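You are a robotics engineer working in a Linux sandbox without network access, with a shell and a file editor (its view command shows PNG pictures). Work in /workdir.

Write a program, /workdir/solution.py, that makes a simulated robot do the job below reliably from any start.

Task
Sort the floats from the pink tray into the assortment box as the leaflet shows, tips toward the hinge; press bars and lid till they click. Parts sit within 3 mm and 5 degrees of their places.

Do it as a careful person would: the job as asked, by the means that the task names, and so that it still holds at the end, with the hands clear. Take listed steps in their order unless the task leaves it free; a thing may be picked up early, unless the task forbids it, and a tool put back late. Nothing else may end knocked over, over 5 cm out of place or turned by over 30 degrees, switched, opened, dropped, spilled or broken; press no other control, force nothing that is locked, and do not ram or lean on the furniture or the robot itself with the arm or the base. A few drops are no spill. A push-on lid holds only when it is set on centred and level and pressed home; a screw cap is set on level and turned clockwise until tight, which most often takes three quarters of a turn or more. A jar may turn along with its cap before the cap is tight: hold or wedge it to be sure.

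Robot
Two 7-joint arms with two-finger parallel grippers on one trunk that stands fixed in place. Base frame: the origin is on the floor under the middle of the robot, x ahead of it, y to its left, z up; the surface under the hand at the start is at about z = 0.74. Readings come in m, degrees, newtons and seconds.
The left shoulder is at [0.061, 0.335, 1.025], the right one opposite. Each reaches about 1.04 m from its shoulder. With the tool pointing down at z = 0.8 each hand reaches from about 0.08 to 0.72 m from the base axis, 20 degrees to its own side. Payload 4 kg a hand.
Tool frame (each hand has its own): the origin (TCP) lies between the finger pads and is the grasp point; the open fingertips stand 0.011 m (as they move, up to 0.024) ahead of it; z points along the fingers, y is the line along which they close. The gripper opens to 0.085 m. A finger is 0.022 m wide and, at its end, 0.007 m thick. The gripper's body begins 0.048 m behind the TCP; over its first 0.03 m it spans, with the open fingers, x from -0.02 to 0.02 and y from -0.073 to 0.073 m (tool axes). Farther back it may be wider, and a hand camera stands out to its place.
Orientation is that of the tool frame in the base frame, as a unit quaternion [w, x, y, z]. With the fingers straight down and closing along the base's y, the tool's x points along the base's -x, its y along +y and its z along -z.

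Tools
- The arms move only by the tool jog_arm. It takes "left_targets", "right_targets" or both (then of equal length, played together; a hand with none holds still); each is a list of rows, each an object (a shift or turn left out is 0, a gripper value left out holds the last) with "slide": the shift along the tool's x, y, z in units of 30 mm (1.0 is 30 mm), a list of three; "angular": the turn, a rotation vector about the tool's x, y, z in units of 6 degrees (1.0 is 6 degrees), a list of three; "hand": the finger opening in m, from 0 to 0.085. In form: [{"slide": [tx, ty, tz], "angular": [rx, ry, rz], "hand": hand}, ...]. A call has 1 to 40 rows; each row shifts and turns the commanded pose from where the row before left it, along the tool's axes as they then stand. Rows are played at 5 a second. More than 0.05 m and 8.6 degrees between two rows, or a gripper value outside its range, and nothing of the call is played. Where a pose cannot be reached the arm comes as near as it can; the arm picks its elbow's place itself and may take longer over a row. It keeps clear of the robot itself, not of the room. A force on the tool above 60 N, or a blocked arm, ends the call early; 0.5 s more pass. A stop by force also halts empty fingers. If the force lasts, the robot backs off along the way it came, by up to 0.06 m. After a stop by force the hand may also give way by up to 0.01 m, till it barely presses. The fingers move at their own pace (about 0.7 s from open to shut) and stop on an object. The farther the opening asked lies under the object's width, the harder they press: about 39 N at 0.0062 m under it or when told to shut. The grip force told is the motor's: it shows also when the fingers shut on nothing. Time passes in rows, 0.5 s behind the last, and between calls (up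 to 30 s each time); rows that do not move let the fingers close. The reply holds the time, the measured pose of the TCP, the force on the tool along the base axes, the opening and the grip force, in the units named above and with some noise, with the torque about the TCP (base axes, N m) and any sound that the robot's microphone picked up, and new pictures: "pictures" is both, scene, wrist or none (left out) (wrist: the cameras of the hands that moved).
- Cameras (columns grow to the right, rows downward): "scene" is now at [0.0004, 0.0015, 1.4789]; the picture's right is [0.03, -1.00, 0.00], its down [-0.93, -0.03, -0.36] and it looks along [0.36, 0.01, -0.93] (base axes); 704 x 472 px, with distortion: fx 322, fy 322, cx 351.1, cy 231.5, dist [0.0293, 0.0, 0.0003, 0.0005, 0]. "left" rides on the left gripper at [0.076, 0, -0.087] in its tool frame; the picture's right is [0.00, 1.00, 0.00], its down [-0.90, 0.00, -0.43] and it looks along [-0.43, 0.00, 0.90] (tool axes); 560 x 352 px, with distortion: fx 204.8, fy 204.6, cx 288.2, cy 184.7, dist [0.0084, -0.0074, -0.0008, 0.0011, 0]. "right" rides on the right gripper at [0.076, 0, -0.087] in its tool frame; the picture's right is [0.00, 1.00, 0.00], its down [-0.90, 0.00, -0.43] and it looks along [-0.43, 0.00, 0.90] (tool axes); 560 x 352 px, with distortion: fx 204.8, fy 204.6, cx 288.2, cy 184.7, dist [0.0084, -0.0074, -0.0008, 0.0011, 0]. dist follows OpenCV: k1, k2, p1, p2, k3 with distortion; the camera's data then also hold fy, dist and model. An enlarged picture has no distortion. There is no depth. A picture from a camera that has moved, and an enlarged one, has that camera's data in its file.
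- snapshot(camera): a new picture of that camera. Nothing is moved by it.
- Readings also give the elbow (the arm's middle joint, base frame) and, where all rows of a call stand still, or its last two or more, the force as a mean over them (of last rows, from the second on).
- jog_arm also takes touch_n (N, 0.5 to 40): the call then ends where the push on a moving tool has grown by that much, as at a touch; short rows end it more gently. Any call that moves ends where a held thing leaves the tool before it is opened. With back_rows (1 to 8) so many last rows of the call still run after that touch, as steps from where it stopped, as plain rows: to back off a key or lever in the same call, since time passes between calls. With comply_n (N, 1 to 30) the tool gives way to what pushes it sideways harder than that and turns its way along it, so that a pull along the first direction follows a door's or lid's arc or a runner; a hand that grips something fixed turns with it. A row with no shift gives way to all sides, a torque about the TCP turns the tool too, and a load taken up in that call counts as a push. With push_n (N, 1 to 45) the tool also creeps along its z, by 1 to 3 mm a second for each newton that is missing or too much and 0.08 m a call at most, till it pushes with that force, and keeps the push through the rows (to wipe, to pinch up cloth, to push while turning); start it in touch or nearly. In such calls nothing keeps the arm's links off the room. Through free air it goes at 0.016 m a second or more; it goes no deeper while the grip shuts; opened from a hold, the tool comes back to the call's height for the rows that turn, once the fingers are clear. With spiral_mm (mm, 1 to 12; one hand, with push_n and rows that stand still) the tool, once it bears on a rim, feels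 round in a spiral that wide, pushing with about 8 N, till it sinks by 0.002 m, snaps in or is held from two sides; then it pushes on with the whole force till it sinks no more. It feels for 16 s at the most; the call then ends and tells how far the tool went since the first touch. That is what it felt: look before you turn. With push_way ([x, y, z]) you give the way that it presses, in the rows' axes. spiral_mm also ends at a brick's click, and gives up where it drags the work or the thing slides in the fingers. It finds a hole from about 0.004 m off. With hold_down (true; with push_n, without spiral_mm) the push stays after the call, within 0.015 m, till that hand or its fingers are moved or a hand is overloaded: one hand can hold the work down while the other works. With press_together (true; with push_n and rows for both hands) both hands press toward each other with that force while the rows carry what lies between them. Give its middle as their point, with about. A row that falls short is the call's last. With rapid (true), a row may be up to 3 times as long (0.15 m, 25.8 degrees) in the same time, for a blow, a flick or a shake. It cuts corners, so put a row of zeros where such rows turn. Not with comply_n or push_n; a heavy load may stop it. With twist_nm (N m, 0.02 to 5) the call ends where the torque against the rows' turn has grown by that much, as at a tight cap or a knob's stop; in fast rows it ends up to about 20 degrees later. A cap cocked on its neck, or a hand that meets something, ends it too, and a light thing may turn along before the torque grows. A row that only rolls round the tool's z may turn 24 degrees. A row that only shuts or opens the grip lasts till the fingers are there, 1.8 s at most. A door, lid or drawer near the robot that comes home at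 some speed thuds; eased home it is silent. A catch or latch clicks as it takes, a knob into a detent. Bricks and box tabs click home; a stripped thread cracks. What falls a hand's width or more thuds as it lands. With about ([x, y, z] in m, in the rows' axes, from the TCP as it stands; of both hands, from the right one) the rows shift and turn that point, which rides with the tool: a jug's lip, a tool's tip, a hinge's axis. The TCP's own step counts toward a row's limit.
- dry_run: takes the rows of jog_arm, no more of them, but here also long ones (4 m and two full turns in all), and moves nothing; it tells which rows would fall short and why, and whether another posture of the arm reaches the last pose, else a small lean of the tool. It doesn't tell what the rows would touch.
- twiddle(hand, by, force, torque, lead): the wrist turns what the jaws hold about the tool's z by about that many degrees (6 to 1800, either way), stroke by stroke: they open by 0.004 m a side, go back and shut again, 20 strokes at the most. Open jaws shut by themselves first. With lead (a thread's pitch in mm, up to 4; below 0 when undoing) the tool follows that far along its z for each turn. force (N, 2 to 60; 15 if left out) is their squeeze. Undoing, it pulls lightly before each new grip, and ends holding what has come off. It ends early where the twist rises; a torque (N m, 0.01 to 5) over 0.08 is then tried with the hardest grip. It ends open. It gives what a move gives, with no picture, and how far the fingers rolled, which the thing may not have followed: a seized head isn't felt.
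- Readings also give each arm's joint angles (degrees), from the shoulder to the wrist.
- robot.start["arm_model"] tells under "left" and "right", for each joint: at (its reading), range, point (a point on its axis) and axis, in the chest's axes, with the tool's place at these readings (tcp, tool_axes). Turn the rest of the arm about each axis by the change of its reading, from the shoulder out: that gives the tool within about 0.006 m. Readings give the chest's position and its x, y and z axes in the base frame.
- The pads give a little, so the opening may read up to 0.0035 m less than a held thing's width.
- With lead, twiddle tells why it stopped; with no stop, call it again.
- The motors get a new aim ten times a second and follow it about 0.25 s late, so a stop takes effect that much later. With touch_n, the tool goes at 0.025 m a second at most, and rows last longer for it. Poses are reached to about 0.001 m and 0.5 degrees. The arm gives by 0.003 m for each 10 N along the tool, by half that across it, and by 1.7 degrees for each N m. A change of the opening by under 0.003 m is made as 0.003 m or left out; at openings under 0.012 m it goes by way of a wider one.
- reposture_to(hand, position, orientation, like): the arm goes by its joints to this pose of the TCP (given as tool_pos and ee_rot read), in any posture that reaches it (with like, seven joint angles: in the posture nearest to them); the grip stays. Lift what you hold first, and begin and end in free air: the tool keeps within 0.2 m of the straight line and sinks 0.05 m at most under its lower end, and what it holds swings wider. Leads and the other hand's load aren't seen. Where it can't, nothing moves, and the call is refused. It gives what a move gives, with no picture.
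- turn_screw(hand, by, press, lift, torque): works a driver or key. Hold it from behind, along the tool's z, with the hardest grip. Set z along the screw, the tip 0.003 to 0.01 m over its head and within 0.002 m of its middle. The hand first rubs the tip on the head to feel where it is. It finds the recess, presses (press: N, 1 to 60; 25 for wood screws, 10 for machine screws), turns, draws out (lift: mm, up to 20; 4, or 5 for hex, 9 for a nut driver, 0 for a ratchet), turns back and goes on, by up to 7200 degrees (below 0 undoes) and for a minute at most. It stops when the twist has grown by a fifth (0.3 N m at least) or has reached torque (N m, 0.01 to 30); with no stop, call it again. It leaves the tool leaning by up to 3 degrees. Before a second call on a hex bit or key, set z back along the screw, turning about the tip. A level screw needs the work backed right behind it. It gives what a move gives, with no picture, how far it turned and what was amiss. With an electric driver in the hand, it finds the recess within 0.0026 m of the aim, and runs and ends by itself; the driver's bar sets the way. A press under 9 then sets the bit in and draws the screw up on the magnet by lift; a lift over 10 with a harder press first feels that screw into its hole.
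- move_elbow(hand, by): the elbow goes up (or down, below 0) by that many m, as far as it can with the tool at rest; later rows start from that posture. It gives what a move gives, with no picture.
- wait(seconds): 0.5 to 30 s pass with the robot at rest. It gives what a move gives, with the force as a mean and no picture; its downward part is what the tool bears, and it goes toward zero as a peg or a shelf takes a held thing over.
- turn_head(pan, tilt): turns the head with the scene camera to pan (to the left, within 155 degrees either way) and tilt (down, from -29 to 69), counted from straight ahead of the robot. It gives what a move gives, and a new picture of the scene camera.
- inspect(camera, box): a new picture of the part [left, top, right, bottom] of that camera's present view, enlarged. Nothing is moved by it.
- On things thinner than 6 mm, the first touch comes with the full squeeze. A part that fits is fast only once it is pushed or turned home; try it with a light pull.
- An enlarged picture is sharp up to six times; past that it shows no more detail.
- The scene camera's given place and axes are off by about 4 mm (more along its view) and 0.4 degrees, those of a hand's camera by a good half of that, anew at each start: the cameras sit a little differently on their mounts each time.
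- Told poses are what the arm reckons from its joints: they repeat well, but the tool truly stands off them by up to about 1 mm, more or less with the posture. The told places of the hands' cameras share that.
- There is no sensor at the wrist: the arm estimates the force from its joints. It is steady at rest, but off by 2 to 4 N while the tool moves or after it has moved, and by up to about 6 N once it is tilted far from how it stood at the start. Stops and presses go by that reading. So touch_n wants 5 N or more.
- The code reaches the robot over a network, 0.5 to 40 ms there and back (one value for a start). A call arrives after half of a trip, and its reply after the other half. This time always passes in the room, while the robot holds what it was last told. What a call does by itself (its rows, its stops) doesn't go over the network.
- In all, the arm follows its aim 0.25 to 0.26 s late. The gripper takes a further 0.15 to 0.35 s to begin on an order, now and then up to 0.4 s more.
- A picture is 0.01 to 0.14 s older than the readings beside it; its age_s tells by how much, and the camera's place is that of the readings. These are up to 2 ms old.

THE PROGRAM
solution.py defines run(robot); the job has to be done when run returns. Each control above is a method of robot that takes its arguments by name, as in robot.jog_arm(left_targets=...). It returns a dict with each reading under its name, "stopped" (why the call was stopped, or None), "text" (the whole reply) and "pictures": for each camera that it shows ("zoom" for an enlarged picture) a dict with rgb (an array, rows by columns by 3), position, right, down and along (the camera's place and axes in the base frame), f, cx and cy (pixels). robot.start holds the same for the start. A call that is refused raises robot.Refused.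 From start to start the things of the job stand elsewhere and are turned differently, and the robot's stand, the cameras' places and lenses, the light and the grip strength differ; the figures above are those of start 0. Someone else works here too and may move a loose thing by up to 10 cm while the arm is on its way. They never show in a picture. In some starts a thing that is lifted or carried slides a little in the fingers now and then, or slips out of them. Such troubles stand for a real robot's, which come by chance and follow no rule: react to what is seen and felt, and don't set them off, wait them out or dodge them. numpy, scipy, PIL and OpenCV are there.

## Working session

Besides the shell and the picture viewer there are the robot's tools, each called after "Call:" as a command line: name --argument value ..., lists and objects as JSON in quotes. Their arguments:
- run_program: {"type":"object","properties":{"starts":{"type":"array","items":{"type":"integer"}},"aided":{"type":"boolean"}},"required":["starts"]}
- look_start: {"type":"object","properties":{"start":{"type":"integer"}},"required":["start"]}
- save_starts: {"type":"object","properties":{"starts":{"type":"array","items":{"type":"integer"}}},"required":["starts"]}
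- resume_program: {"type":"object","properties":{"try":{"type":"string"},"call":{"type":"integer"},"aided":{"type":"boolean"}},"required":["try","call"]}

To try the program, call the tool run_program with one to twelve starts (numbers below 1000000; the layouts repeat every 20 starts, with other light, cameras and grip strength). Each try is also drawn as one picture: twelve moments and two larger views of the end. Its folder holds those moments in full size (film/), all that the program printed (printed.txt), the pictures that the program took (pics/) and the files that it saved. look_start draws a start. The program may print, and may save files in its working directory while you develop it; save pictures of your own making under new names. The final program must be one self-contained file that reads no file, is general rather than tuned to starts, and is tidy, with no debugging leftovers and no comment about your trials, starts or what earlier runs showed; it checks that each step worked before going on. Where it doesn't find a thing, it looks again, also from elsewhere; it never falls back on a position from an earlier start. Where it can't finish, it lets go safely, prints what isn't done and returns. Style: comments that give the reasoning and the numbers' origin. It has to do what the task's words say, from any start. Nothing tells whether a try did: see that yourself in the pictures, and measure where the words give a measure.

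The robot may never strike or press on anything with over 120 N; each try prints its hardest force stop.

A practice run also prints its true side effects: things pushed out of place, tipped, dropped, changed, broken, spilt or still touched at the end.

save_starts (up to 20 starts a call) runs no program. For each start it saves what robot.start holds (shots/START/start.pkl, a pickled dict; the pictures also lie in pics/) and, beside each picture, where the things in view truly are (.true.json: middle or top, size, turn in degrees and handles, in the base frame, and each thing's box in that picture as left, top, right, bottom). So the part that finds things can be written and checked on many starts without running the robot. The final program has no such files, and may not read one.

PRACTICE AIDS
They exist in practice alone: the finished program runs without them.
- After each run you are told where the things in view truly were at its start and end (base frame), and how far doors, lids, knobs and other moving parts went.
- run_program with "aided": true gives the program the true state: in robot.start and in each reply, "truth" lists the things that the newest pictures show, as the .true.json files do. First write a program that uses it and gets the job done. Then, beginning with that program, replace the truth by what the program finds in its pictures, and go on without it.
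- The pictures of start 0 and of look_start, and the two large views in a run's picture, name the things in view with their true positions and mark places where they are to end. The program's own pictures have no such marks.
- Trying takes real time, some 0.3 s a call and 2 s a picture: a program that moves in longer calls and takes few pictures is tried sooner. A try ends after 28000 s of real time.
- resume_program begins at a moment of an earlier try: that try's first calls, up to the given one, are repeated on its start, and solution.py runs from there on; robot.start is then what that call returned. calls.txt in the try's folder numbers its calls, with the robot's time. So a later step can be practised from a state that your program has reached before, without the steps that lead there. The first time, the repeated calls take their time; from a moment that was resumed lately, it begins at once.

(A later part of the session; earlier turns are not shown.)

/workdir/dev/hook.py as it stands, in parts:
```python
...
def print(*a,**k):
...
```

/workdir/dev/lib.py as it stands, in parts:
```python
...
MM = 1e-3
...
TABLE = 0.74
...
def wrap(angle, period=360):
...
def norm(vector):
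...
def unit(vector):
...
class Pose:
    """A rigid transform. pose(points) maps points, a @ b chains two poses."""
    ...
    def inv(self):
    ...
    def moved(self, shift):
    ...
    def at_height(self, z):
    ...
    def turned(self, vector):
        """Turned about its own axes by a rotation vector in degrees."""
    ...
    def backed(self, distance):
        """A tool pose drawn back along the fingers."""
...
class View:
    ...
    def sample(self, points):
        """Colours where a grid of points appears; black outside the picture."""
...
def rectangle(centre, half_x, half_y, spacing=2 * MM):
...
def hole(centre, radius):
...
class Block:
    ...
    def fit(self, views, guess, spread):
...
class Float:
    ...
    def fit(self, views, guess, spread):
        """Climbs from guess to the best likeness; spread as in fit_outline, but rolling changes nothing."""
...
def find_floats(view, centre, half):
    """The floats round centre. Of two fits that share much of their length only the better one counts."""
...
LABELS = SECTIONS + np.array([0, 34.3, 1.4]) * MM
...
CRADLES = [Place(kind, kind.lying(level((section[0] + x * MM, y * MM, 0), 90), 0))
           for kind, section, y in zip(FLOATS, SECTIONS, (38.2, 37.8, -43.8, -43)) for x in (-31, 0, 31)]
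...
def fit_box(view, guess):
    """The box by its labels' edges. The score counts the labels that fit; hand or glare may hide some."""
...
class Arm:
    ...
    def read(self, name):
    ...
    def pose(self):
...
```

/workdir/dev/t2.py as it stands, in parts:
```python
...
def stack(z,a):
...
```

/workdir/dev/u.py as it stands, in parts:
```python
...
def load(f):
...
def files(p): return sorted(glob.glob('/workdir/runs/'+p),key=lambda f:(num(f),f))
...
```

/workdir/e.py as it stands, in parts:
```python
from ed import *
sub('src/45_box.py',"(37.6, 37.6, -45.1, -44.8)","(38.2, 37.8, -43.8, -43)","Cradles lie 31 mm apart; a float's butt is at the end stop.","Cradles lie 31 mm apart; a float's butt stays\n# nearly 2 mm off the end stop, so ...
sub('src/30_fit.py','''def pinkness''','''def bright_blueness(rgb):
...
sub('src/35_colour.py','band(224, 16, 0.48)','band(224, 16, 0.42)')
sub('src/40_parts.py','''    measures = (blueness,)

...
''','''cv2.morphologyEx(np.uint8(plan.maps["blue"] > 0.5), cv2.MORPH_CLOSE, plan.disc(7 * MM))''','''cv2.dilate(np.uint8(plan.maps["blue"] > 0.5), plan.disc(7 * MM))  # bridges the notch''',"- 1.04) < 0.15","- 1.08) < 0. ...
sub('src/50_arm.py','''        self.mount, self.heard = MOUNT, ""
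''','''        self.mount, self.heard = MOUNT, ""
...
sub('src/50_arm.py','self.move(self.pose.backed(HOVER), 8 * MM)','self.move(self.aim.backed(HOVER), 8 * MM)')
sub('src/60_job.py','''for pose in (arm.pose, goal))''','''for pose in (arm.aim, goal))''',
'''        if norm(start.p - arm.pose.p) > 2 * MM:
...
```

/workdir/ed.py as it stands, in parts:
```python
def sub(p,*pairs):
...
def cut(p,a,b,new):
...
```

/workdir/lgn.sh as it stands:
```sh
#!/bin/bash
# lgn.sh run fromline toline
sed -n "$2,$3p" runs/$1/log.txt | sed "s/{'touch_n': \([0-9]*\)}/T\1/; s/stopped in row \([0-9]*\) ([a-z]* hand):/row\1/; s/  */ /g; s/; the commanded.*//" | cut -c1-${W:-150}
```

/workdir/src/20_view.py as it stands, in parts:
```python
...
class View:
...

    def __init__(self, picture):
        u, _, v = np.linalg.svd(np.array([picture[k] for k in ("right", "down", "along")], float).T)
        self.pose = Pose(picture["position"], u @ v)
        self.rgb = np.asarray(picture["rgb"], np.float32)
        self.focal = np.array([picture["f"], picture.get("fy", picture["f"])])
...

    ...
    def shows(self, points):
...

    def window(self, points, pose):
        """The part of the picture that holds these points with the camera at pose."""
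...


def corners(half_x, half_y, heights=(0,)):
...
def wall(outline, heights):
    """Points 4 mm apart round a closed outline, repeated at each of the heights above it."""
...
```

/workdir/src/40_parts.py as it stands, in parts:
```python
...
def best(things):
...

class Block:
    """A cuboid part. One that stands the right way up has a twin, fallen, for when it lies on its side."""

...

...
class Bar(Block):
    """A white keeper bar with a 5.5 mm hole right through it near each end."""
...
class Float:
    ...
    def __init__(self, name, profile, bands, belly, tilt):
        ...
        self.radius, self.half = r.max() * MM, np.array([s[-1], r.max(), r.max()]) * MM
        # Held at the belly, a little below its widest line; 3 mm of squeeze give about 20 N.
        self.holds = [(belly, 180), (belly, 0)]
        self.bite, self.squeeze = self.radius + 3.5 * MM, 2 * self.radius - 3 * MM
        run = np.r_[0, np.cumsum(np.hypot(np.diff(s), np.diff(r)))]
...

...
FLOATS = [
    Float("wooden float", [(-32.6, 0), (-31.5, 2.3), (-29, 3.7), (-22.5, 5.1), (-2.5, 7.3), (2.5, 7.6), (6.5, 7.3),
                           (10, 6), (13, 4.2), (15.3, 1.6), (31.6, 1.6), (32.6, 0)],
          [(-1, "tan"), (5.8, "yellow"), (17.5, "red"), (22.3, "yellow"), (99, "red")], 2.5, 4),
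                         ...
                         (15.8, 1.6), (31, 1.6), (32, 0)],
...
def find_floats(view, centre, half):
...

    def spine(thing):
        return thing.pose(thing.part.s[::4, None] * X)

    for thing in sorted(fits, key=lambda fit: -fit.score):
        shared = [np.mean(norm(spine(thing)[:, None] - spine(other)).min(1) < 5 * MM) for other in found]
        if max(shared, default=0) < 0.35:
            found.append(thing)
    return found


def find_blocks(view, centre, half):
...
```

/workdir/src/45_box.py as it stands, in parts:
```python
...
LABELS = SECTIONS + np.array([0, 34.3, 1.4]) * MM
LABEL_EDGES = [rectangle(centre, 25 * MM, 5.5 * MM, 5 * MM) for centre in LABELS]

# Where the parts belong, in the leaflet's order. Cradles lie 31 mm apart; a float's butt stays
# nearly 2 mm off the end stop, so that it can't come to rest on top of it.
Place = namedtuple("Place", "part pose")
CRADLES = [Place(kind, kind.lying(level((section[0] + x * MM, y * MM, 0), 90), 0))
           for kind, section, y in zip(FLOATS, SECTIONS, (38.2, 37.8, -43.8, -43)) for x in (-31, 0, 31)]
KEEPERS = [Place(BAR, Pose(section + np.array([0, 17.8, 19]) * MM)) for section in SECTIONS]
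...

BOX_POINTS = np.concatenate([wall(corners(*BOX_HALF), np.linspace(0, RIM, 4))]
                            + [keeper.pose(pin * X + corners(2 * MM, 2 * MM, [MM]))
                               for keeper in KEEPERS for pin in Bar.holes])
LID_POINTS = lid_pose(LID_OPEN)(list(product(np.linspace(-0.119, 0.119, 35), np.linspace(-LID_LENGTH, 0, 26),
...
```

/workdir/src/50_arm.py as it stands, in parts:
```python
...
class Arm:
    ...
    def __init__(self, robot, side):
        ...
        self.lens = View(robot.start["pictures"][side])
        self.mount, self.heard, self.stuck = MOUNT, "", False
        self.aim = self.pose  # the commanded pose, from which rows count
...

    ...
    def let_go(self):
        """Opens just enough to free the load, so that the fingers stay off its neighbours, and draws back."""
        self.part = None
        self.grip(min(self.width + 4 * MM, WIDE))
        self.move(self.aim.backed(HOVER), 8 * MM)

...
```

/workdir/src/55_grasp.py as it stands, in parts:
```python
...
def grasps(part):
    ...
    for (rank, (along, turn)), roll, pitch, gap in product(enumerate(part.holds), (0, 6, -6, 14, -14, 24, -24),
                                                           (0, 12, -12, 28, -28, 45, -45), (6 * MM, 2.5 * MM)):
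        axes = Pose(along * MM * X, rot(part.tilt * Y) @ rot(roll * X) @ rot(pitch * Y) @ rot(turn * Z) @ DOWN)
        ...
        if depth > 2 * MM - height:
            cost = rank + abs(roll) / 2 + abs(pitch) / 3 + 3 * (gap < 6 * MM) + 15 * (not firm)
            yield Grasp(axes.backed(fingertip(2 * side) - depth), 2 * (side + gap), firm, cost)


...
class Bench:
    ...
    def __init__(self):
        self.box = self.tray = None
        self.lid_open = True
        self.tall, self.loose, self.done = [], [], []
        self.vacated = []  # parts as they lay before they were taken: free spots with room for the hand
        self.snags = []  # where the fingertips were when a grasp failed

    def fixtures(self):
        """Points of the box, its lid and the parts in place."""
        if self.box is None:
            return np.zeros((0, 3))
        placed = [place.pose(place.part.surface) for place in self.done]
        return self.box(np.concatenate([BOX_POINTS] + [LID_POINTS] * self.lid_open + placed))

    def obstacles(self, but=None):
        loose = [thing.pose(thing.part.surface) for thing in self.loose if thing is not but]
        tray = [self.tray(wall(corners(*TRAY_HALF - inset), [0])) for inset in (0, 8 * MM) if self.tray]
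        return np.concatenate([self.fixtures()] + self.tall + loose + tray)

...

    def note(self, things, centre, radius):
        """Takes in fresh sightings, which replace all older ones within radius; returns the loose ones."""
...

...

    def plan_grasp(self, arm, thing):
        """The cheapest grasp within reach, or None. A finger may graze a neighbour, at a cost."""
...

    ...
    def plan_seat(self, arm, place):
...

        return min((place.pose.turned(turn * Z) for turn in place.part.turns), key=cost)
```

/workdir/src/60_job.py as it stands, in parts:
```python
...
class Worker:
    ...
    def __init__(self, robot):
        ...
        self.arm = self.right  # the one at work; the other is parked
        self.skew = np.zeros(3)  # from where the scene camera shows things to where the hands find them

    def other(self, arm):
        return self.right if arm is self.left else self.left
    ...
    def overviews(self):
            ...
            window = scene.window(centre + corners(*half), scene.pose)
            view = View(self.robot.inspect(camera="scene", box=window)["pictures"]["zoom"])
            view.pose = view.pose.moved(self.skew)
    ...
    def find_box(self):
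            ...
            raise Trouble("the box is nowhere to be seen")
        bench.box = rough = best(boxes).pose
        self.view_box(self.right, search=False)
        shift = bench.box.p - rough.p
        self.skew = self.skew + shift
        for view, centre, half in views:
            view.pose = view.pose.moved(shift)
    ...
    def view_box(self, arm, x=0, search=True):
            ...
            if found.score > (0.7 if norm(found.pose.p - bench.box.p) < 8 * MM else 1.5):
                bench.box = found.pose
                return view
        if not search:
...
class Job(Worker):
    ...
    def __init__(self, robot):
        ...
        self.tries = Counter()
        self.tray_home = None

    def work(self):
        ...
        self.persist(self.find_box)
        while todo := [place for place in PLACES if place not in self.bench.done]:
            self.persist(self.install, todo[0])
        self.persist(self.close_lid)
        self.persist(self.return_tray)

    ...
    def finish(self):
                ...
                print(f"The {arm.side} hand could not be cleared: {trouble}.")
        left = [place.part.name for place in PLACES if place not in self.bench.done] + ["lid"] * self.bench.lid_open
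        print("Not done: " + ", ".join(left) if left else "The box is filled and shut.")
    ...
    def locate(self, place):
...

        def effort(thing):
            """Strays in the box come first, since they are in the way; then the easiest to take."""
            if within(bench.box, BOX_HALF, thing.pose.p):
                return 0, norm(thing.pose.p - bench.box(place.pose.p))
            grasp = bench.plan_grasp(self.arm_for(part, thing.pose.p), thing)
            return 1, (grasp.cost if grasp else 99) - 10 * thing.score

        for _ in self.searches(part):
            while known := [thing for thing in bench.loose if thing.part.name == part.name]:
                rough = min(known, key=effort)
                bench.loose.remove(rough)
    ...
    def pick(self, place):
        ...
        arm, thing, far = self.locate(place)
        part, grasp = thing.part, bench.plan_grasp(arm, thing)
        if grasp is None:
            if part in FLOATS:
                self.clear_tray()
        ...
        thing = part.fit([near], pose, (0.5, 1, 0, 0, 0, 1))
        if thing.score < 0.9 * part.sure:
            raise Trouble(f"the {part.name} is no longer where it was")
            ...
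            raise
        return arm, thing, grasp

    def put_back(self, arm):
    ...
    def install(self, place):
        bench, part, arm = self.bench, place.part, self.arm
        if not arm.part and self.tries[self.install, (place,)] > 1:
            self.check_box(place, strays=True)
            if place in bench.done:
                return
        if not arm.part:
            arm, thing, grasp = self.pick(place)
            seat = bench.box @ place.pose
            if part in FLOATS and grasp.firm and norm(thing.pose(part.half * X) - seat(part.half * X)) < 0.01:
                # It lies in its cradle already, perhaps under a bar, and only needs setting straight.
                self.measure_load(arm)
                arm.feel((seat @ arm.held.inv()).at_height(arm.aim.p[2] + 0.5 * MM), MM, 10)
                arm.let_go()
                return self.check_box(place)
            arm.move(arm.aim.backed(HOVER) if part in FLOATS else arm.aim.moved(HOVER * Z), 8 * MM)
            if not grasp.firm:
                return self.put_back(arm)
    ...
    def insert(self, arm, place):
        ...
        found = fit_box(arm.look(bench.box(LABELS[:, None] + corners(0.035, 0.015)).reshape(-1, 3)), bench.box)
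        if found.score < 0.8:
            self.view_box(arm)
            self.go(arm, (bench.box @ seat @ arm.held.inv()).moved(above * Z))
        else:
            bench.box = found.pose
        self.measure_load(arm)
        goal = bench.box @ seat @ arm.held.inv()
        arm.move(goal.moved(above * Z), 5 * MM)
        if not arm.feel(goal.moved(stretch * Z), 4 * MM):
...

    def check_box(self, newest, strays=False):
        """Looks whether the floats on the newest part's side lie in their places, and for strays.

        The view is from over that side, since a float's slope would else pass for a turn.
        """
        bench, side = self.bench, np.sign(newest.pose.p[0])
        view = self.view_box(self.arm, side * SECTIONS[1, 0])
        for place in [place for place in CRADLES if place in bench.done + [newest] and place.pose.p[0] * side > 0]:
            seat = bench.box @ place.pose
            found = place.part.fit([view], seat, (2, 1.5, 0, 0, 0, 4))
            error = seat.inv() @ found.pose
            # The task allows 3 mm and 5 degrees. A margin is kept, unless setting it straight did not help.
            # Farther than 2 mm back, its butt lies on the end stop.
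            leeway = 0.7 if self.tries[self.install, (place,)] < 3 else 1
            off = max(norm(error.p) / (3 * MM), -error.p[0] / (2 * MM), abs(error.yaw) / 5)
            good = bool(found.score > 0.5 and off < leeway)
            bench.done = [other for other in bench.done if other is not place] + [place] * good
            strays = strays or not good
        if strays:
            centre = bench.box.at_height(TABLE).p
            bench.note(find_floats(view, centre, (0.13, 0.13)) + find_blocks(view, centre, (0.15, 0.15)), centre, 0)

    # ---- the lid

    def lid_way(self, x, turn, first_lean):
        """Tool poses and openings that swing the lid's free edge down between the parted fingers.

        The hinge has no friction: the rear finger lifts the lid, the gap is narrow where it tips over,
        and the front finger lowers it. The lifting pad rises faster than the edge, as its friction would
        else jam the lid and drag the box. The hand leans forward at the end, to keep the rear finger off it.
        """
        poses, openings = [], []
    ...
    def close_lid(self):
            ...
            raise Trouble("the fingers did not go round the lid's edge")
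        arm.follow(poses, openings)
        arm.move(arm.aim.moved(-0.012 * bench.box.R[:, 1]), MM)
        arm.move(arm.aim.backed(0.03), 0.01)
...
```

```bash
cd /workdir/dev && nproc && cat > c7.py <<'E'
from u import *
from multiprocessing import Pool
GRID=np.stack(np.meshgrid(np.linspace(-.11,.11,40),np.linspace(-.08,.08,30),[0]),-1)[:,:,0]
def bal(v,box):
    c=np.median(unit(v.sample(box(GRID))+1),(0,1))/(0.975,1.025,1); v.rgb=(v.rgb/(c/c.mean())).astype(np.float32)
def job(f):
    v=load(f); b=fit_box(v,v.box)
    if b.score<1: return []
    box=b.pose; out=[]
    side=np.sign(box.inv()(v.tool.p)[0]); barred=len(re.findall('press True',open(f.rsplit('/',1)[0]+'/log.txt').read().split(f.split('/')[-1][:-4])[0]))
    tr=[(q['name'],np.array(q['centre'])) for q in v.truth]
    for k in (0,1):
        if k: bal(v,box)
        for i,pl in enumerate(CRADLES):
            if pl.pose.p[0]*side>0:
                seat=box@pl.pose; d=min([norm(c-seat.p) for n,c in tr if pl.part.name in n] or [1])
                if d<.004 or d>.028: out.append((k,pl.part.name,'empty' if d>.02 else 'bar' if i//3<barred else 'in',pl.part.fit([v],seat,(2,1.5,0,0,0,4)).score,f))
    for t in find_floats(v,box.at_height(TABLE).p,(.13,.13)):
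        d=min([norm(c-t.pose.p) for n,c in tr if t.part.name in n] or [1])
        if d>.008: out.append((1,t.part.name,'phantom '+('label' if norm((box(LABELS)-t.pose.p)[:,:2]).min()<.025 else 'other'),t.score,f))
    return out
if __name__=='__main__':
    fs=files('023_*/v0*_view_box.pkl')[::2]+files('023_*/v10*_view_box.pkl')
    with Pool(8) as p: R=sum(p.map(job,fs),[])
    from collections import defaultdict
    D=defaultdict(list)
    for k,n,s,sc,f in R: D[n,s,k].append((sc,f))
    for k in sorted(D):
        a=np.array([x[0] for x in D[k]]); print(k,len(a),np.percentile(a,[0,10,50,90,100]),(max(D[k]) if k[1][0] in 'ep' else min(D[k]))[1][18:31])
E
OMP_NUM_THREADS=1 python3 c7.py
```

```text
2
('lime float', 'bar', 0) 18 [0.66 0.68 0.7  0.72 0.73] start12/v108_
('lime float', 'bar', 1) 18 [0.67 0.67 0.7  0.73 0.73] start12/v108_
('lime float', 'empty', 0) 82 [0.09 0.14 0.22 0.27 0.27] start9/v026_v
('lime float', 'empty', 1) 82 [0.09 0.15 0.21 0.27 0.27] start9/v026_v
('lime float', 'in', 0) 74 [0.81 0.87 0.93 0.96 0.97] start4/v093_v
('lime float', 'in', 1) 74 [0.82 0.88 0.94 0.97 0.97] start6/v085_v
('lime float', 'phantom label', 1) 254 [0.27 0.35 0.44 0.54 0.57] start9/v066_v
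('lime float', 'phantom other', 1) 222 [0.28 0.33 0.38 0.44 0.48] start8/v079_v
('orange float', 'bar', 0) 9 [0.65 0.65 0.69 0.71 0.72] start9/v098_v
('orange float', 'bar', 1) 9 [0.67 0.67 0.69 0.71 0.72] start8/v096_v
('orange float', 'empty', 0) 90 [0. 0. 0. 0. 0.] start9/v066_v
('orange float', 'empty', 1) 90 [0. 0. 0. 0. 0.] start9/v066_v
('orange float', 'in', 0) 134 [0.8  0.83 0.88 0.93 0.97] start16/v087_
('orange float', 'in', 1) 134 [0.85 0.87 0.89 0.92 0.97] start5/v087_v
('orange float', 'phantom label', 1) 185 [0.28 0.45 0.51 0.53 0.53] start9/v056_v
('orange float', 'phantom other', 1) 1 [0.31 0.31 0.31 0.31 0.31] start1/v037_v
('pink float', 'bar', 0) 36 [0.76 0.77 0.79 0.8  0.81] start16/v097_
('pink float', 'bar', 1) 36 [0.78 0.79 0.8  0.81 0.82] start12/v107_
('pink float', 'empty', 0) 24 [0.   0.   0.01 0.07 0.09] start4/v035_v
('pink float', 'empty', 1) 24 [-0.    0.    0.01  0.07  0.08] start4/v035_v
('pink float', 'in', 0) 174 [0.87 0.89 0.93 0.96 0.97] start4/v065_v
('pink float', 'in', 1) 174 [0.91 0.93 0.95 0.96 0.97] start5/v076_v
('pink float', 'phantom label', 1) 49 [0.27 0.3  0.38 0.55 0.65] start6/v085_v
('pink float', 'phantom other', 1) 1 [0.31 0.31 0.31 0.31 0.31] start9/v098_v
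('wooden float', 'bar', 0) 49 [0.28 0.58 0.68 0.73 0.75] start4/v108_v
('wooden float', 'bar', 1) 49 [0.35 0.69 0.73 0.75 0.76] start4/v108_v
('wooden float', 'empty', 0) 25 [-0.    0.    0.    0.    0.01] start13/v021_
('wooden float', 'empty', 1) 25 [0. 0. 0. 0. 0.] start23/v006_
('wooden float', 'in', 0) 93 [0.7  0.73 0.84 0.93 0.94] start16/v057_
('wooden float', 'in', 1) 93 [0.78 0.83 0.87 0.92 0.94] start17/v052_
('wooden float', 'phantom label', 1) 95 [0.23 0.3  0.35 0.36 0.38] start5/v082_v
('wooden float', 'phantom other', 1) 16 [0.22 0.28 0.34 0.36 0.39] start4/v108_v
```

```bash
cd /workdir && cp -r src old/src_1030 && python3 - <<'E'
from ed import *
# ---- view
sub('src/20_view.py','''    def window(self, points, pose):''','''    def balance(self, points, tint):
        """Takes out the colour cast, given the true tint of most of a grid of points; returns the gains."""
        gains = tint / np.median(unit(self.sample(points) + 1), (0, 1))
        gains = np.clip(gains / gains.mean(), 0.85, 1.15)
        self.rgb *= gains
        return gains

    def window(self, points, pose):''',
'self.rgb = np.asarray(picture["rgb"], np.float32)','self.rgb = np.float32(picture["rgb"] * np.asarray(gains))',
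'def __init__(self, picture):','def __init__(self, picture, gains=1.0):')
# ---- parts
sub('src/40_parts.py','''class Block:
''','''def spine(part, pose):
    return pose(np.linspace(-1, 1, 41)[:, None] * part.half * X)


def overlap(thing, spines, reach):
    """The share of the thing's length that lies within reach of any of the spines, seen from above."""
    gaps = spine(thing.part, thing.pose)[:, None] - np.reshape(spines, (-1, 3))
    return np.mean(norm(gaps[..., :2]).min(1, initial=1) < reach)


class Block:
''',
'''        # Held at the belly, a little below its widest line; 3 mm of squeeze give about 20 N.
        self.holds = [(belly, 180), (belly, 0)]
''','''        # Held by the belly, a little below its widest line, with the pads set back from posts and bars.
        # 3 mm of squeeze give about 20 N.
        self.holds = [(belly - back, turn) for back in (1.5, 5, 8) for turn in (180, 0)]
''')
cut('src/40_parts.py','''
    def spine(thing):''','''    return found

''','''    for thing in sorted(fits, key=lambda fit: -fit.score):
        if all(overlap(thing, spine(other.part, other.pose), 5 * MM) < 0.35 for other in found):
            found.append(thing)
''')
# ---- box
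sub('src/45_box.py','''LABEL_EDGES = [rectangle(centre, 25 * MM, 5.5 * MM, 5 * MM) for centre in LABELS]
''','''LABEL_EDGES = [rectangle(centre, 25 * MM, 5.5 * MM, 5 * MM) for centre in LABELS]
LABEL_SPINES = [np.linspace(centre - 0.025 * X, centre + 0.025 * X, 21) for centre in LABELS]
# The milky floor serves as a grey card; the table's green shows through it a little.
FLOOR_GRID = np.array([[(x, y, 0) for x in np.linspace(-0.11, 0.11, 40)] for y in np.linspace(-0.08, 0.08, 30)])
FLOOR_TINT = np.array([0.975, 1.025, 1])
''',
'''# Where the parts belong, in the leaflet's order. Cradles lie 31 mm apart; a float's butt stays
# nearly 2 mm off the end stop, so that it can't come to rest on top of it.
''','''# Where the parts belong, in the leaflet's order and as measured on its view from above. Cradles lie
# 31 mm apart; half a millimetre of their play is spent on room for a finger between two floats.
''','for x in (-31, 0, 31)]','for x in (-31.5, 0, 31.5)]',
'''                            + [keeper.pose(pin * X + corners(2 * MM, 2 * MM, [MM]))
                               for keeper in KEEPERS for pin in Bar.holes])''',
'''                            + [keeper.pose(pin * X + POST) for keeper in KEEPERS for pin in Bar.holes])''',
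'''BOX_POINTS = np''','''# The top of a post with its pin, from the middle of the bar's hole.
POST = np.r_[wall(corners(5 * MM, 6 * MM), [-6 * MM]), corners(2 * MM, 2 * MM, [MM])]
BOX_POINTS = np''')
# ---- arm
sub('src/50_arm.py','self.mount, self.heard, self.stuck = MOUNT, "", False','self.mount, self.gains, self.heard, self.stuck = MOUNT, np.ones(3), "", False',
'box=window)["pictures"]["zoom"])','box=window)["pictures"]["zoom"], self.gains)',
'''        self.part = None
        self.grip(min(self.width + 4 * MM, WIDE))''','''        gap, self.part = (2 if self.part in FLOATS else 4) * MM, None
        self.grip(min(self.width + gap, WIDE))''')
# ---- bench
sub('src/55_grasp.py','''        self.lid_open = True
''','''        self.lid_open, self.shaken = True, False
''','''        self.snags = []  # where the fingertips were when a grasp failed
''','''        self.snags = []  # where the fingertips were when a grasp failed
        self.doubts = []  # where a part seemed to lie that then could not be taken

    @property
    def todo(self):
        return [place for place in PLACES if place not in self.done]

    def note_box(self, pose):
        """Pressing shifts the box by up to 3 mm. Anything more was a push, which may have thrown the floats."""
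        rim = corners(*BOX_HALF)
        self.shaken |= self.box is not None and norm(pose(rim) - self.box(rim)).max() > 4 * MM
        self.box = pose
''','(6 * MM, 2.5 * MM)):','(6 * MM, 3 * MM, SNUG)):',
'3 * (gap < 6 * MM)','0.6 * (6 - gap / MM)')
cut('src/55_grasp.py','''    def note(self, things''','''    def plan_grasp''','''    def is_loose(self, thing):
        """Whether a sighting is more than a label, or a part in place that was fitted at a wrong height."""
        placed = [spine(part, self.box @ pose) for part, pose in self.done if part.name == thing.part.name]
        if thing.part not in FLOATS:
            return overlap(thing, placed, 0.025) < 0.6
        on_label = overlap(thing, self.box(LABEL_SPINES), 7 * MM) > 0.5
        return overlap(thing, placed, 6 * MM) < 0.6 and (thing.score > 0.72 or not on_label)

    def note(self, things, centre, radius):
        """Takes in fresh sightings, which replace all older ones within radius; returns the loose ones."""
        def among(thing, others):
            return any(thing.part.name == part.name and norm(thing.pose.p - pose.p) < 0.011 for part, pose, _ in others)

        fresh = []
        for thing in sorted(things, key=lambda thing: -thing.score):
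            if thing.score > thing.part.sure and self.is_loose(thing) and not among(thing, fresh):
                fresh.append(thing)
        self.loose = fresh + [old for old in self.loose if self.is_loose(old)
                              and norm((old.pose.p - centre)[:2]) > radius and not among(old, fresh)]
        return fresh

    def cradle_of(self, thing):
        """The open place between whose ribs a float already lies the right way round, or None."""
        for place in self.todo:
            seat = self.box @ place.pose
            if (place in CRADLES and place.part is thing.part and within(seat, (0.02, 4 * MM), thing.pose.p)
                    and abs(wrap(thing.pose.yaw - seat.yaw)) < 25):
                return place
        return None

''')
sub('src/55_grasp.py','''        return min((place.pose.turned(turn * Z) for turn in place.part.turns), key=cost)''',
'''        # A float that rests tilted comes to lie ahead of where it is let go, by about 0.1 mm a degree.
        aim = place.pose @ Pose(-0.1 * MM * place.part.tilt * X)
        return min((aim.turned(turn * Z) for turn in place.part.turns), key=cost)''')
# ---- job
sub('src/60_job.py','''        self.skew = np.zeros(3)  # from where the scene camera shows things to where the hands find them
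''','''        self.skew = np.zeros(3)  # from where the scene camera shows things to where the hands find them
        self.gains = np.ones(3)  # the scene camera's white balance
''','box=window)["pictures"]["zoom"])','box=window)["pictures"]["zoom"], self.gains)',
'''        bench.box = rough = best(boxes).pose
''','''        rough = best(boxes).pose
        bench.note_box(rough)
        if len(views) > 1 and views[0][0].shows(rough(FLOOR_GRID)).all():
            self.gains *= views[0][0].balance(rough(FLOOR_GRID), FLOOR_TINT)
''','''                bench.box = found.pose
                return view''','''                bench.note_box(found.pose)
                arm.gains *= view.balance(bench.box(FLOOR_GRID), FLOOR_TINT)
                return view''',
'''        while todo := [place for place in PLACES if place not in self.bench.done]:
            self.persist(self.install, todo[0])
        self.persist(self.close_lid)
''','''        self.persist(self.view_box, self.left)  # for its camera's white balance
        while self.bench.lid_open:
            while self.bench.todo:
                self.persist(self.install, self.bench.todo[0])
            self.persist(self.close_lid)
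''','''[place.part.name for place in PLACES if place not in self.bench.done]''','[place.part.name for place in self.bench.todo]',
'''        def effort(thing):
            """Strays in the box come first, since they are in the way; then the easiest to take."""
            if within(bench.box, BOX_HALF, thing.pose.p):
                return 0, norm(thing.pose.p - bench.box(place.pose.p))
            grasp = bench.plan_grasp(self.arm_for(part, thing.pose.p), thing)
            return 1, (grasp.cost if grasp else 99) - 10 * thing.score

        for _ in self.searches(part):
            while known := [thing for thing in bench.loose if thing.part.name == part.name]:
''','''        def doubts(thing):
            return sum(norm(thing.pose.p - point) < 0.02 for point in bench.doubts)

        def effort(thing):
            """Strays in the box come first, since they are in the way; then the easiest to take."""
            if within(bench.box, BOX_HALF, thing.pose.p):
                return doubts(thing), 0, norm(thing.pose.p - bench.box(place.pose.p))
            grasp = bench.plan_grasp(self.arm_for(part, thing.pose.p), thing)
            return doubts(thing), 1, (grasp.cost if grasp else 99) - 10 * thing.score

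        # The more often a sighting has come to nothing, the wider the look before it is tried again.
        for stage, _ in enumerate(self.searches(part)):
            while known := [thing for thing in bench.loose if thing.part.name == part.name and doubts(thing) <= stage]:
''',
'''        part, grasp = thing.part, bench.plan_grasp(arm, thing)
''','''        part, grasp = thing.part, bench.plan_grasp(arm, thing)
        bench.doubts.append(thing.pose.p)
''','''        if thing.score < 0.9 * part.sure:''','''        if thing.score < 0.85 * part.sure or not bench.is_loose(thing):''',
'''            raise
        return arm, thing, grasp''','''            raise
        bench.doubts.pop()
        return arm, thing, grasp''')
cut('src/60_job.py','''        if not arm.part and self.tries[self.install''','''            arm.move(arm.aim.backed(HOVER) if''','''        if not arm.part and self.tries[self.install, (place,)] > 1:
            self.check_box(place, strays=True)
            if bench.todo[:1] != [place]:
                return
        if not arm.part:
            arm, thing, grasp = self.pick(place)
            if cradle := bench.cradle_of(thing):
                # It only needs setting straight, which is done without lifting, as a bar may lie over it.
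                self.measure_load(arm)
                goal = bench.box @ bench.plan_seat(arm, cradle) @ arm.held.inv()
                arm.feel(goal.at_height(arm.aim.p[2] + 0.5 * MM), MM, 10)
                arm.trim(goal)
                arm.let_go()
                return self.check_box(cradle)
''')
sub('src/60_job.py','''        if found.score < 0.8:
            self.view_box(arm)
            self.go(arm, (bench.box @ seat @ arm.held.inv()).moved(above * Z))
        else:
            bench.box = found.pose
''','''        if found.score > 0.8:
            bench.note_box(found.pose)
        if found.score <= 0.8 or bench.shaken:
            self.check_box(place)
            if bench.todo[0] is not place:
                self.put_back(arm)
                raise Trouble("floats have shifted in the box")
            self.go(arm, (bench.box @ seat @ arm.held.inv()).moved(above * Z))
''')
cut('src/60_job.py','''    def check_box(self, newest''','''    # ---- the lid''','''    def check_box(self, newest, strays=False):
        """Checks the newest part's side of the box, and after a mishap the other side too."""
        side = 1 if newest.pose.p[0] > 0 else -1
        self.check_side(side, newest, strays)
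        if self.bench.shaken or strays:
            self.bench.shaken = False
            self.check_side(-side, newest, strays)

    def check_side(self, side, newest, strays):
        """Looks whether the floats on one side lie in their places, and if need be for strays.

        The view is from over that side, since a float's slope would else pass for a turn.
        """
        bench = self.bench
        view = self.view_box(self.arm, side * SECTIONS[1, 0])
        for place in [place for place in CRADLES if place in bench.done + [newest] and place.pose.p[0] * side > 0]:
            seat = bench.box @ place.pose
            found = place.part.fit([view], seat, (2, 1.5, 0, 0, 0, 4))
            error = seat.inv() @ found.pose
            # The task allows 3 mm and 5 degrees. A margin is kept, unless setting it straight did not help.
            # Farther than 2 mm back, its butt lies on the end stop.
            leeway = 1 if self.tries[self.install, (place,)] > 3 else 0.85 if place in bench.done else 0.7
            off = max(norm(error.p) / (3 * MM), -error.p[0] / (2 * MM), abs(error.yaw) / 5)
            good = bool(found.score > 0.45 and off < leeway)
            bench.done = [other for other in bench.done if other is not place] + [place] * good
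            strays = strays or not (good or self.arm.part is place.part)
        if strays:
            centre = bench.box.at_height(TABLE).p
            bench.note(find_floats(view, centre, (0.13, 0.13)) + find_blocks(view, centre, (0.15, 0.15)), centre, 0)

''')
sub('src/60_job.py','''        self.view_box(arm)
        poses, openings = self.lid_way(x, turn, lean)
''','''        self.view_box(arm)
        if bench.shaken and not self.lid_swung:
            self.check_box(PLACES[-1])
            if bench.todo:
                return
        poses, openings = self.lid_way(x, turn, lean)
''','''        arm.follow(poses, openings)
''','''        self.lid_swung = True
        arm.follow(poses, openings)
''','''        self.tray_home = None
''','''        self.tray_home, self.lid_swung = None, False
''')
E
echo 'PLACES[:]=PLACES[:2]+CRADLES[9:]
Job.close_lid=lambda s:setattr(s.bench,"lid_open",False)
Job.return_tray=lambda s:None' > dev/orange.py
awk 'length>120{print FILENAME": "FNR}' src/*.py; ./mk.sh dev/hook.py dev/orange.py; sed -n '/^def find_floats/,/return found/p' src/40_parts.py
```

```text
def find_floats(view, centre, half):
    """The floats round centre. Of two fits that share much of their length only the better one counts."""
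    plan, found = Plan(view, centre + 0.01 * Z, half, MM), []
    fits = [kind.fit([view], kind.lying(place, centre[2] + 3 * MM), (2, 1.5, 0, 0, 0, 4))
            for kind in FLOATS for place in kind.spot(plan)]
    for thing in sorted(fits, key=lambda fit: -fit.score):
        if all(overlap(thing, spine(other.part, other.pose), 5 * MM) < 0.35 for other in found):
            found.append(thing)
    return found
```

Call:
run_program --starts '[5,12,13,16,17,9]' --aided true

```text
start 5: the program ran to its end; ended at 275 s after 153 calls; force stops 0; side effects: none; picture: runs/024_start5/film.png
truly, at the start (base frame, m): assortment box middle [0.433, 0.043, 0.757], turned -91.0 degrees; big wooden float middle [0.572, 0.233, 0.751], turned -5.0 degrees; big wooden float middle [0.569, 0.343, 0.751], turned 14.0 degrees; big wooden float middle [0.399, 0.228, 0.751], turned -168.0 degrees; big pink float middle [0.57, 0.288, 0.75], turned 172.0 degrees; big pink float middle [0.568, 0.398, 0.75], turned -5.0 degrees; big pink float middle [0.399, 0.284, 0.75], turned 8.0 degrees; big lime float middle [0.482, 0.396, 0.751], turned 179.0 degrees; big lime float middle [0.398, 0.339, 0.751], turned 179.0 degrees; big lime float middle [0.395, 0.394, 0.751], turned -14.0 degrees; big orange float middle [0.481, 0.341, 0.753], turned -2.0 degrees; big orange float middle [0.484, 0.231, 0.753], turned -11.0 degrees; big orange float middle [0.483, 0.285, 0.753], turned 16.0 degrees; long divider middle [0.472, -0.145, 0.761], turned 0.0 degrees; short divider middle [0.472, -0.185, 0.761], turned 0.0 degrees; keeper bar middle [0.528, -0.423, 0.746], turned -1.0 degrees
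truly, at the end (base frame, m): assortment box middle [0.433, 0.043, 0.757], turned -91.0 degrees; big wooden float middle [0.572, 0.233, 0.751], turned -5.0 degrees; big wooden float middle [0.569, 0.343, 0.751], turned 14.0 degrees; big wooden float middle [0.399, 0.228, 0.751], turned -168.0 degrees; big pink float middle [0.57, 0.288, 0.75], turned 172.0 degrees; big pink float middle [0.568, 0.398, 0.75], turned -5.0 degrees; big pink float middle [0.399, 0.284, 0.75], turned 8.0 degrees; big lime float middle [0.482, 0.396, 0.751], turned 179.0 degrees; big lime float middle [0.398, 0.339, 0.751], turned 179.0 degrees; big lime float middle [0.395, 0.394, 0.751], turned -14.0 degrees; big orange float middle [0.39, 0.017, 0.752], turned -3.0 degrees; big orange float middle [0.391, -0.014, 0.752], turned -2.0 degrees; big orange float middle [0.39, -0.046, 0.752], turned -1.0 degrees; long divider middle [0.434, 0.043, 0.756], turned 89.0 degrees; short divider middle [0.434, 0.044, 0.756], turned -1.0 degrees; keeper bar middle [0.528, -0.423, 0.746], turned -1.0 degrees
The box is filled and shut.

start 12: the program ran to its end; ended at 244 s after 150 calls; force stops 0; side effects: none; picture: runs/024_start12/film.png
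truly, at the start (base frame, m): assortment box middle [0.453, -0.001, 0.757], turned -88.0 degrees; big wooden float middle [0.573, 0.183, 0.751], turned -7.0 degrees; big wooden float middle [0.573, 0.293, 0.751], turned 13.0 degrees; big wooden float middle [0.4, 0.183, 0.751], turned -169.0 degrees; big pink float middle [0.573, 0.238, 0.75], turned 170.0 degrees; big pink float middle [0.573, 0.348, 0.75], turned -7.0 degrees; big pink float middle [0.401, 0.238, 0.75], turned 7.0 degrees; big lime float middle [0.488, 0.348, 0.751], turned 177.0 degrees; big lime float middle [0.402, 0.293, 0.751], turned 178.0 degrees; big lime float middle [0.4, 0.348, 0.751], turned -16.0 degrees; big orange float middle [0.485, 0.293, 0.753], turned -3.0 degrees; big orange float middle [0.485, 0.183, 0.753], turned -13.0 degrees; big orange float middle [0.485, 0.237, 0.753], turned 14.0 degrees; long divider middle [0.472, -0.195, 0.761], turned 0.0 degrees; short divider middle [0.472, -0.235, 0.761], turned 0.0 degrees; keeper bar middle [0.459, -0.415, 0.746], turned -163.0 degrees
truly, at the end (base frame, m): assortment box middle [0.453, -0.001, 0.757], turned -88.0 degrees; big wooden float middle [0.573, 0.206, 0.751], turned -7.0 degrees; big wooden float middle [0.573, 0.316, 0.751], turned 12.0 degrees; big wooden float middle [0.4, 0.206, 0.751], turned -169.0 degrees; big pink float middle [0.572, 0.261, 0.75], turned 170.0 degrees; big pink float middle [0.573, 0.371, 0.75], turned -7.0 degrees; big pink float middle [0.401, 0.261, 0.75], turned 7.0 degrees; big lime float middle [0.487, 0.371, 0.751], turned 177.0 degrees; big lime float middle [0.401, 0.316, 0.751], turned 178.0 degrees; big lime float middle [0.4, 0.372, 0.751], turned -16.0 degrees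; big orange float middle [0.411, -0.029, 0.752], turned 2.0 degrees; big orange float middle [0.413, -0.06, 0.752], turned -1.0 degrees; big orange float middle [0.415, -0.092, 0.752], turned 1.0 degrees; long divider middle [0.454, 0.0, 0.756], turned -88.0 degrees; short divider middle [0.454, 0.0, 0.756], turned 2.0 degrees; keeper bar middle [0.459, -0.415, 0.746], turned -163.0 degrees
The box is filled and shut.

start 13: the program ran to its end; ended at 321 s after 175 calls; force stops 0; side effects: none; picture: runs/024_start13/film.png
truly, at the start (base frame, m): assortment box middle [0.485, 0.049, 0.757], turned -2.0 degrees; big wooden float middle [0.623, 0.233, 0.751], turned -7.0 degrees; big wooden float middle [0.623, 0.343, 0.751], turned 13.0 degrees; big wooden float middle [0.45, 0.233, 0.751], turned -169.0 degrees; big pink float middle [0.623, 0.288, 0.75], turned 170.0 degrees; big pink float middle [0.623, 0.398, 0.75], turned -7.0 degrees; big pink float middle [0.451, 0.288, 0.75], turned 7.0 degrees; big lime float middle [0.538, 0.398, 0.751], turned 177.0 degrees; big lime float middle [0.452, 0.343, 0.751], turned 178.0 degrees; big lime float middle [0.45, 0.398, 0.751], turned -16.0 degrees; big orange float middle [0.535, 0.343, 0.753], turned -3.0 degrees; big orange float middle [0.535, 0.233, 0.753], turned -13.0 degrees; big orange float middle [0.507, 0.297, 0.753], turned -82.0 degrees; long divider middle [0.522, -0.145, 0.761], turned 0.0 degrees; short divider middle [0.522, -0.185, 0.761], turned 0.0 degrees; keeper bar middle [0.4, -0.322, 0.754], turned 87.0 degrees
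truly, at the end (base frame, m): assortment box middle [0.487, 0.048, 0.757], turned -2.0 degrees; big wooden float middle [0.622, 0.365, 0.751], turned -7.0 degrees; big wooden float middle [0.623, 0.475, 0.751], turned 12.0 degrees; big wooden float middle [0.45, 0.365, 0.751], turned -169.0 degrees; big pink float middle [0.622, 0.42, 0.75], turned 170.0 degrees; big pink float middle [0.623, 0.53, 0.75], turned -7.0 degrees; big pink float middle [0.45, 0.42, 0.75], turned 7.0 degrees; big lime float middle [0.537, 0.53, 0.751], turned 177.0 degrees; big lime float middle [0.451, 0.475, 0.751], turned 178.0 degrees; big lime float middle [0.45, 0.53, 0.751], turned -16.0 degrees; big orange float middle [0.512, 0.006, 0.752], turned 90.0 degrees; big orange float middle [0.543, 0.003, 0.752], turned 88.0 degrees; big orange float middle [0.576, 0.003, 0.752], turned 88.0 degrees; long divider middle [0.487, 0.049, 0.756], turned -2.0 degrees; short divider middle [0.487, 0.049, 0.756], turned 88.0 degrees; keeper bar middle [0.4, -0.322, 0.754], turned 87.0 degrees
The box is filled and shut.

start 16: the program ran to its end; ended at 350 s after 185 calls; force stops 0; side effects: none; picture: runs/024_start16/film.png
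truly, at the start (base frame, m): assortment box middle [0.43, 0.029, 0.757], turned -83.0 degrees; big wooden float middle [0.573, 0.232, 0.751], turned -7.0 degrees; big wooden float middle [0.573, 0.343, 0.751], turned 13.0 degrees; big wooden float middle [0.401, 0.232, 0.751], turned -169.0 degrees; big pink float middle [0.573, 0.288, 0.75], turned 170.0 degrees; big pink float middle [0.573, 0.397, 0.75], turned -7.0 degrees; big pink float middle [0.401, 0.288, 0.75], turned 7.0 degrees; big lime float middle [0.488, 0.397, 0.751], turned 177.0 degrees; big lime float middle [0.402, 0.342, 0.751], turned 178.0 degrees; big lime float middle [0.4, 0.398, 0.751], turned -16.0 degrees; big orange float middle [0.501, 0.339, 0.753], turned -106.0 degrees; big orange float middle [0.485, 0.233, 0.753], turned -13.0 degrees; big orange float middle [0.485, 0.287, 0.753], turned 14.0 degrees; long divider middle [0.472, -0.145, 0.761], turned 0.0 degrees; short divider middle [0.472, -0.185, 0.761], turned 0.0 degrees; keeper bar middle [0.449, -0.35, 0.746], turned -169.0 degrees
truly, at the end (base frame, m): assortment box middle [0.43, 0.027, 0.757], turned -83.0 degrees; big wooden float middle [0.572, 0.255, 0.751], turned -7.0 degrees; big wooden float middle [0.573, 0.365, 0.751], turned 12.0 degrees; big wooden float middle [0.399, 0.256, 0.751], turned -170.0 degrees; big pink float middle [0.572, 0.31, 0.75], turned 170.0 degrees; big pink float middle [0.573, 0.42, 0.75], turned -7.0 degrees; big pink float middle [0.4, 0.311, 0.75], turned 7.0 degrees; big lime float middle [0.488, 0.421, 0.751], turned 177.0 degrees; big lime float middle [0.401, 0.366, 0.751], turned 177.0 degrees; big lime float middle [0.4, 0.422, 0.751], turned -16.0 degrees; big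 orange float middle [0.391, -0.004, 0.752], turned 11.0 degrees; big orange float middle [0.395, -0.035, 0.752], turned 6.0 degrees; big orange float middle [0.399, -0.066, 0.752], turned 7.0 degrees; long divider middle [0.431, 0.028, 0.756], turned 97.0 degrees; short divider middle [0.431, 0.028, 0.756], turned -173.0 degrees; keeper bar middle [0.449, -0.35, 0.746], turned -169.0 degrees
The box is filled and shut.

start 17: the program ran to its end; ended at 356 s after 207 calls; force stops 0; side effects: none; picture: runs/024_start17/film.png
truly, at the start (base frame, m): assortment box middle [0.451, 0.044, 0.757], turned -87.0 degrees; big wooden float middle [0.573, 0.233, 0.751], turned -7.0 degrees; big wooden float middle [0.573, 0.343, 0.751], turned 13.0 degrees; big wooden float middle [0.4, 0.233, 0.751], turned -169.0 degrees; big pink float middle [0.573, 0.288, 0.75], turned 170.0 degrees; big pink float middle [0.573, 0.398, 0.75], turned -7.0 degrees; big pink float middle [0.401, 0.288, 0.75], turned 7.0 degrees; big lime float middle [0.488, 0.398, 0.751], turned 177.0 degrees; big lime float middle [0.402, 0.343, 0.751], turned 178.0 degrees; big lime float middle [0.4, 0.398, 0.751], turned -16.0 degrees; big orange float middle [0.485, 0.343, 0.753], turned -3.0 degrees; big orange float middle [0.485, 0.233, 0.753], turned -13.0 degrees; big orange float middle [0.485, 0.287, 0.753], turned 14.0 degrees; long divider middle [0.472, -0.145, 0.761], turned 0.0 degrees; short divider middle [0.472, -0.185, 0.761], turned 0.0 degrees; keeper bar middle [0.377, -0.424, 0.746], turned 83.0 degrees
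truly, at the end (base frame, m): assortment box middle [0.451, 0.044, 0.757], turned -87.0 degrees; big wooden float middle [0.573, 0.256, 0.751], turned -7.0 degrees; big wooden float middle [0.573, 0.366, 0.751], turned 13.0 degrees; big wooden float middle [0.4, 0.255, 0.751], turned -169.0 degrees; big pink float middle [0.572, 0.311, 0.75], turned 170.0 degrees; big pink float middle [0.573, 0.421, 0.75], turned -7.0 degrees; big pink float middle [0.401, 0.311, 0.75], turned 7.0 degrees; big lime float middle [0.487, 0.421, 0.751], turned 177.0 degrees; big lime float middle [0.401, 0.365, 0.751], turned 178.0 degrees; big lime float middle [0.4, 0.421, 0.751], turned -16.0 degrees; big orange float middle [0.413, -0.048, 0.752], turned 3.0 degrees; big orange float middle [0.411, 0.015, 0.752], turned 5.0 degrees; big orange float middle [0.412, -0.016, 0.752], turned -1.0 degrees; long divider middle [0.452, 0.045, 0.756], turned 93.0 degrees; short divider middle [0.452, 0.045, 0.756], turned 3.0 degrees; keeper bar middle [0.377, -0.424, 0.746], turned 83.0 degrees
The box is filled and shut.

start 9: the program ran to its end; ended at 321 s after 175 calls; force stops 0; side effects: none; picture: runs/024_start9/film.png
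truly, at the start (base frame, m): assortment box middle [0.477, 0.037, 0.757], turned -87.0 degrees; big wooden float middle [0.614, 0.231, 0.751], turned -8.0 degrees; big wooden float middle [0.616, 0.341, 0.751], turned 12.0 degrees; big wooden float middle [0.441, 0.234, 0.751], turned -170.0 degrees; big pink float middle [0.614, 0.286, 0.75], turned 169.0 degrees; big pink float middle [0.617, 0.396, 0.75], turned -8.0 degrees; big pink float middle [0.443, 0.289, 0.75], turned 6.0 degrees; big lime float middle [0.531, 0.397, 0.751], turned 176.0 degrees; big lime float middle [0.444, 0.344, 0.751], turned 177.0 degrees; big lime float middle [0.444, 0.399, 0.751], turned -17.0 degrees; big orange float middle [0.528, 0.342, 0.753], turned -4.0 degrees; big orange float middle [0.526, 0.233, 0.753], turned -14.0 degrees; big orange float middle [0.527, 0.287, 0.753], turned 13.0 degrees; long divider middle [0.521, -0.14, 0.761], turned 0.0 degrees; short divider middle [0.521, -0.18, 0.761], turned 0.0 degrees; keeper bar middle [0.493, -0.371, 0.746], turned 108.0 degrees
truly, at the end (base frame, m): assortment box middle [0.477, 0.039, 0.757], turned -87.0 degrees; big wooden float middle [0.615, 0.256, 0.751], turned -8.0 degrees; big wooden float middle [0.616, 0.367, 0.751], turned 12.0 degrees; big wooden float middle [0.442, 0.259, 0.751], turned -170.0 degrees; big pink float middle [0.615, 0.312, 0.75], turned 170.0 degrees; big pink float middle [0.617, 0.421, 0.75], turned -8.0 degrees; big pink float middle [0.443, 0.314, 0.75], turned 6.0 degrees; big lime float middle [0.531, 0.423, 0.751], turned 177.0 degrees; big lime float middle [0.445, 0.369, 0.751], turned 177.0 degrees; big lime float middle [0.444, 0.424, 0.751], turned -16.0 degrees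; big orange float middle [0.435, 0.009, 0.752], turned 3.0 degrees; big orange float middle [0.437, -0.022, 0.752], turned 2.0 degrees; big orange float middle [0.438, -0.053, 0.752], turned 2.0 degrees; long divider middle [0.478, 0.04, 0.756], turned 93.0 degrees; short divider middle [0.478, 0.04, 0.756], turned 3.0 degrees; keeper bar middle [0.493, -0.371, 0.746], turned 108.0 degrees
The box is filled and shut.
```

```bash
cd /workdir; cat > oc.sh <<'E'
for r in runs/$1*; do echo -n "$r"; grep "== install\|chk orange" $r/log.txt | sed -n '/orange/,$p' | tr -d '()' | sed 's/|/ /g' | awk '/==/{printf "\n  %s: ", $3; next}{printf "[%s %s %s] ", $4,$5,$9}'; echo; done
E
bash oc.sh 024; python3 sm.py 024; a=$(grep -n "insert  3 orange" runs/024_start17/log.txt | head -1 | cut -d: -f1); ./lgn.sh 024_start17 $((a+6)) $((a+22)) | cut -c1-100
```

```text
runs/024_start12
  2: 
  3: 
  4: 
runs/024_start13
  2: 
  3: 
  4: 
runs/024_start16
  2: 
  3: 
  3: 
  4: 
runs/024_start17
  2: 
  3: 
  3: 
  3: 
  4: 
runs/024_start5
  2: 
  3: 
  4: 
runs/024_start9
  2: 
  3: 
  4: 
024_start12 0 1 2D 3 4
024_start13 0 1 2D 3 4
024_start16 0 1 2D 3P 3 4
024_start17 0:t3 1 2D 3 3 3 4
024_start5 0 1 2 3 4
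024_start9 0 1 2D 3 4
 load (-11.9 0.0 20.4|-0.9 173.0 0.3) change (0.7 0.0 0.1|0.0 -0.2 -0.4)
 jog#125 l 1 t223 [397.4 -16.6 817.8] y-177 w18.0 g18 F [-1.3 1.6 1.1] j [ 33 41 -20 115] 
 jog#126 l 9 T6 t225 [397.9 -17.1 783.2] y-177 w18.0 g18 F [-0.3 0.4 2.7] j [ 33 44 -18 113] 
 jog#127 l 8 T6 t227 [397.7 -16.7 773.1] y-177 w18.0 g18 F [-0.6 1.5 7. ] j [ 34 45 -18 113] 
 jog#128 l 1 t229 [397.6 -16.6 773.2] y-177 w19.5 g0 F [-0.3 0.8 3. ] j [ 34 45 -18 113] 
 jog#129 l 5 t230 [397.5 -16.5 806.6] y-177 w19.5 g0 F [-0.9 1.7 1. ] j [ 32 42 -20 114] 
 jog#130 l 2 t231 [397.4 -16.3 806.1] y-177 w19.5 g0 F [-1. 1.6 1. ] j [ 32 42 -20 114] 
 jog#131 l 2 t232 [398.4 -17.5 808.2] y-177 w19.5 g0 F [-0.6 0. 1.4] j [ 32 42 -20 114] 
 - check_box 3 orange float #131 real 272
 jog#132 l 1 t233 [397.9 -17. 814. ] y-177 w19.5 g0 F [-0.7 1.7 1.2] j [ 32 41 -20 114] 
 jog#133 l 6 t235 [503.7 -12.1 873.1] y-177 w19.5 g0 F [-0.3 1.8 0.8] j [ 25 45 -23 126] 
 view v027_view_box
 fit_box box (450.8 43.4 742.8|0.0 0.0 -87.1) 4.00 err [ -0.2 -0.6 -14.2] -0
 seen + orange float (409.8 -17.8 751.9|0.1 -7.0 -1.7) 0.89 err [-0.2 0.2 -0.1] -1
 seen - orange float (409.1 15.1 751.9|0.6 -7.0 2.4) 0.89 err [ 0.1 0.1 -0.1] 0
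 seen - lime float (439.4 87.1 750.1|3.0 -3.2 80.9) 0.54 err [ 38.4 -277.9 -0.9] 83
 seen - lime float (437.1 107.3 750.2|-3.3 -3.1 -97.9) 0.52 err [ 36.1 -257.7 -0.8] 84
```

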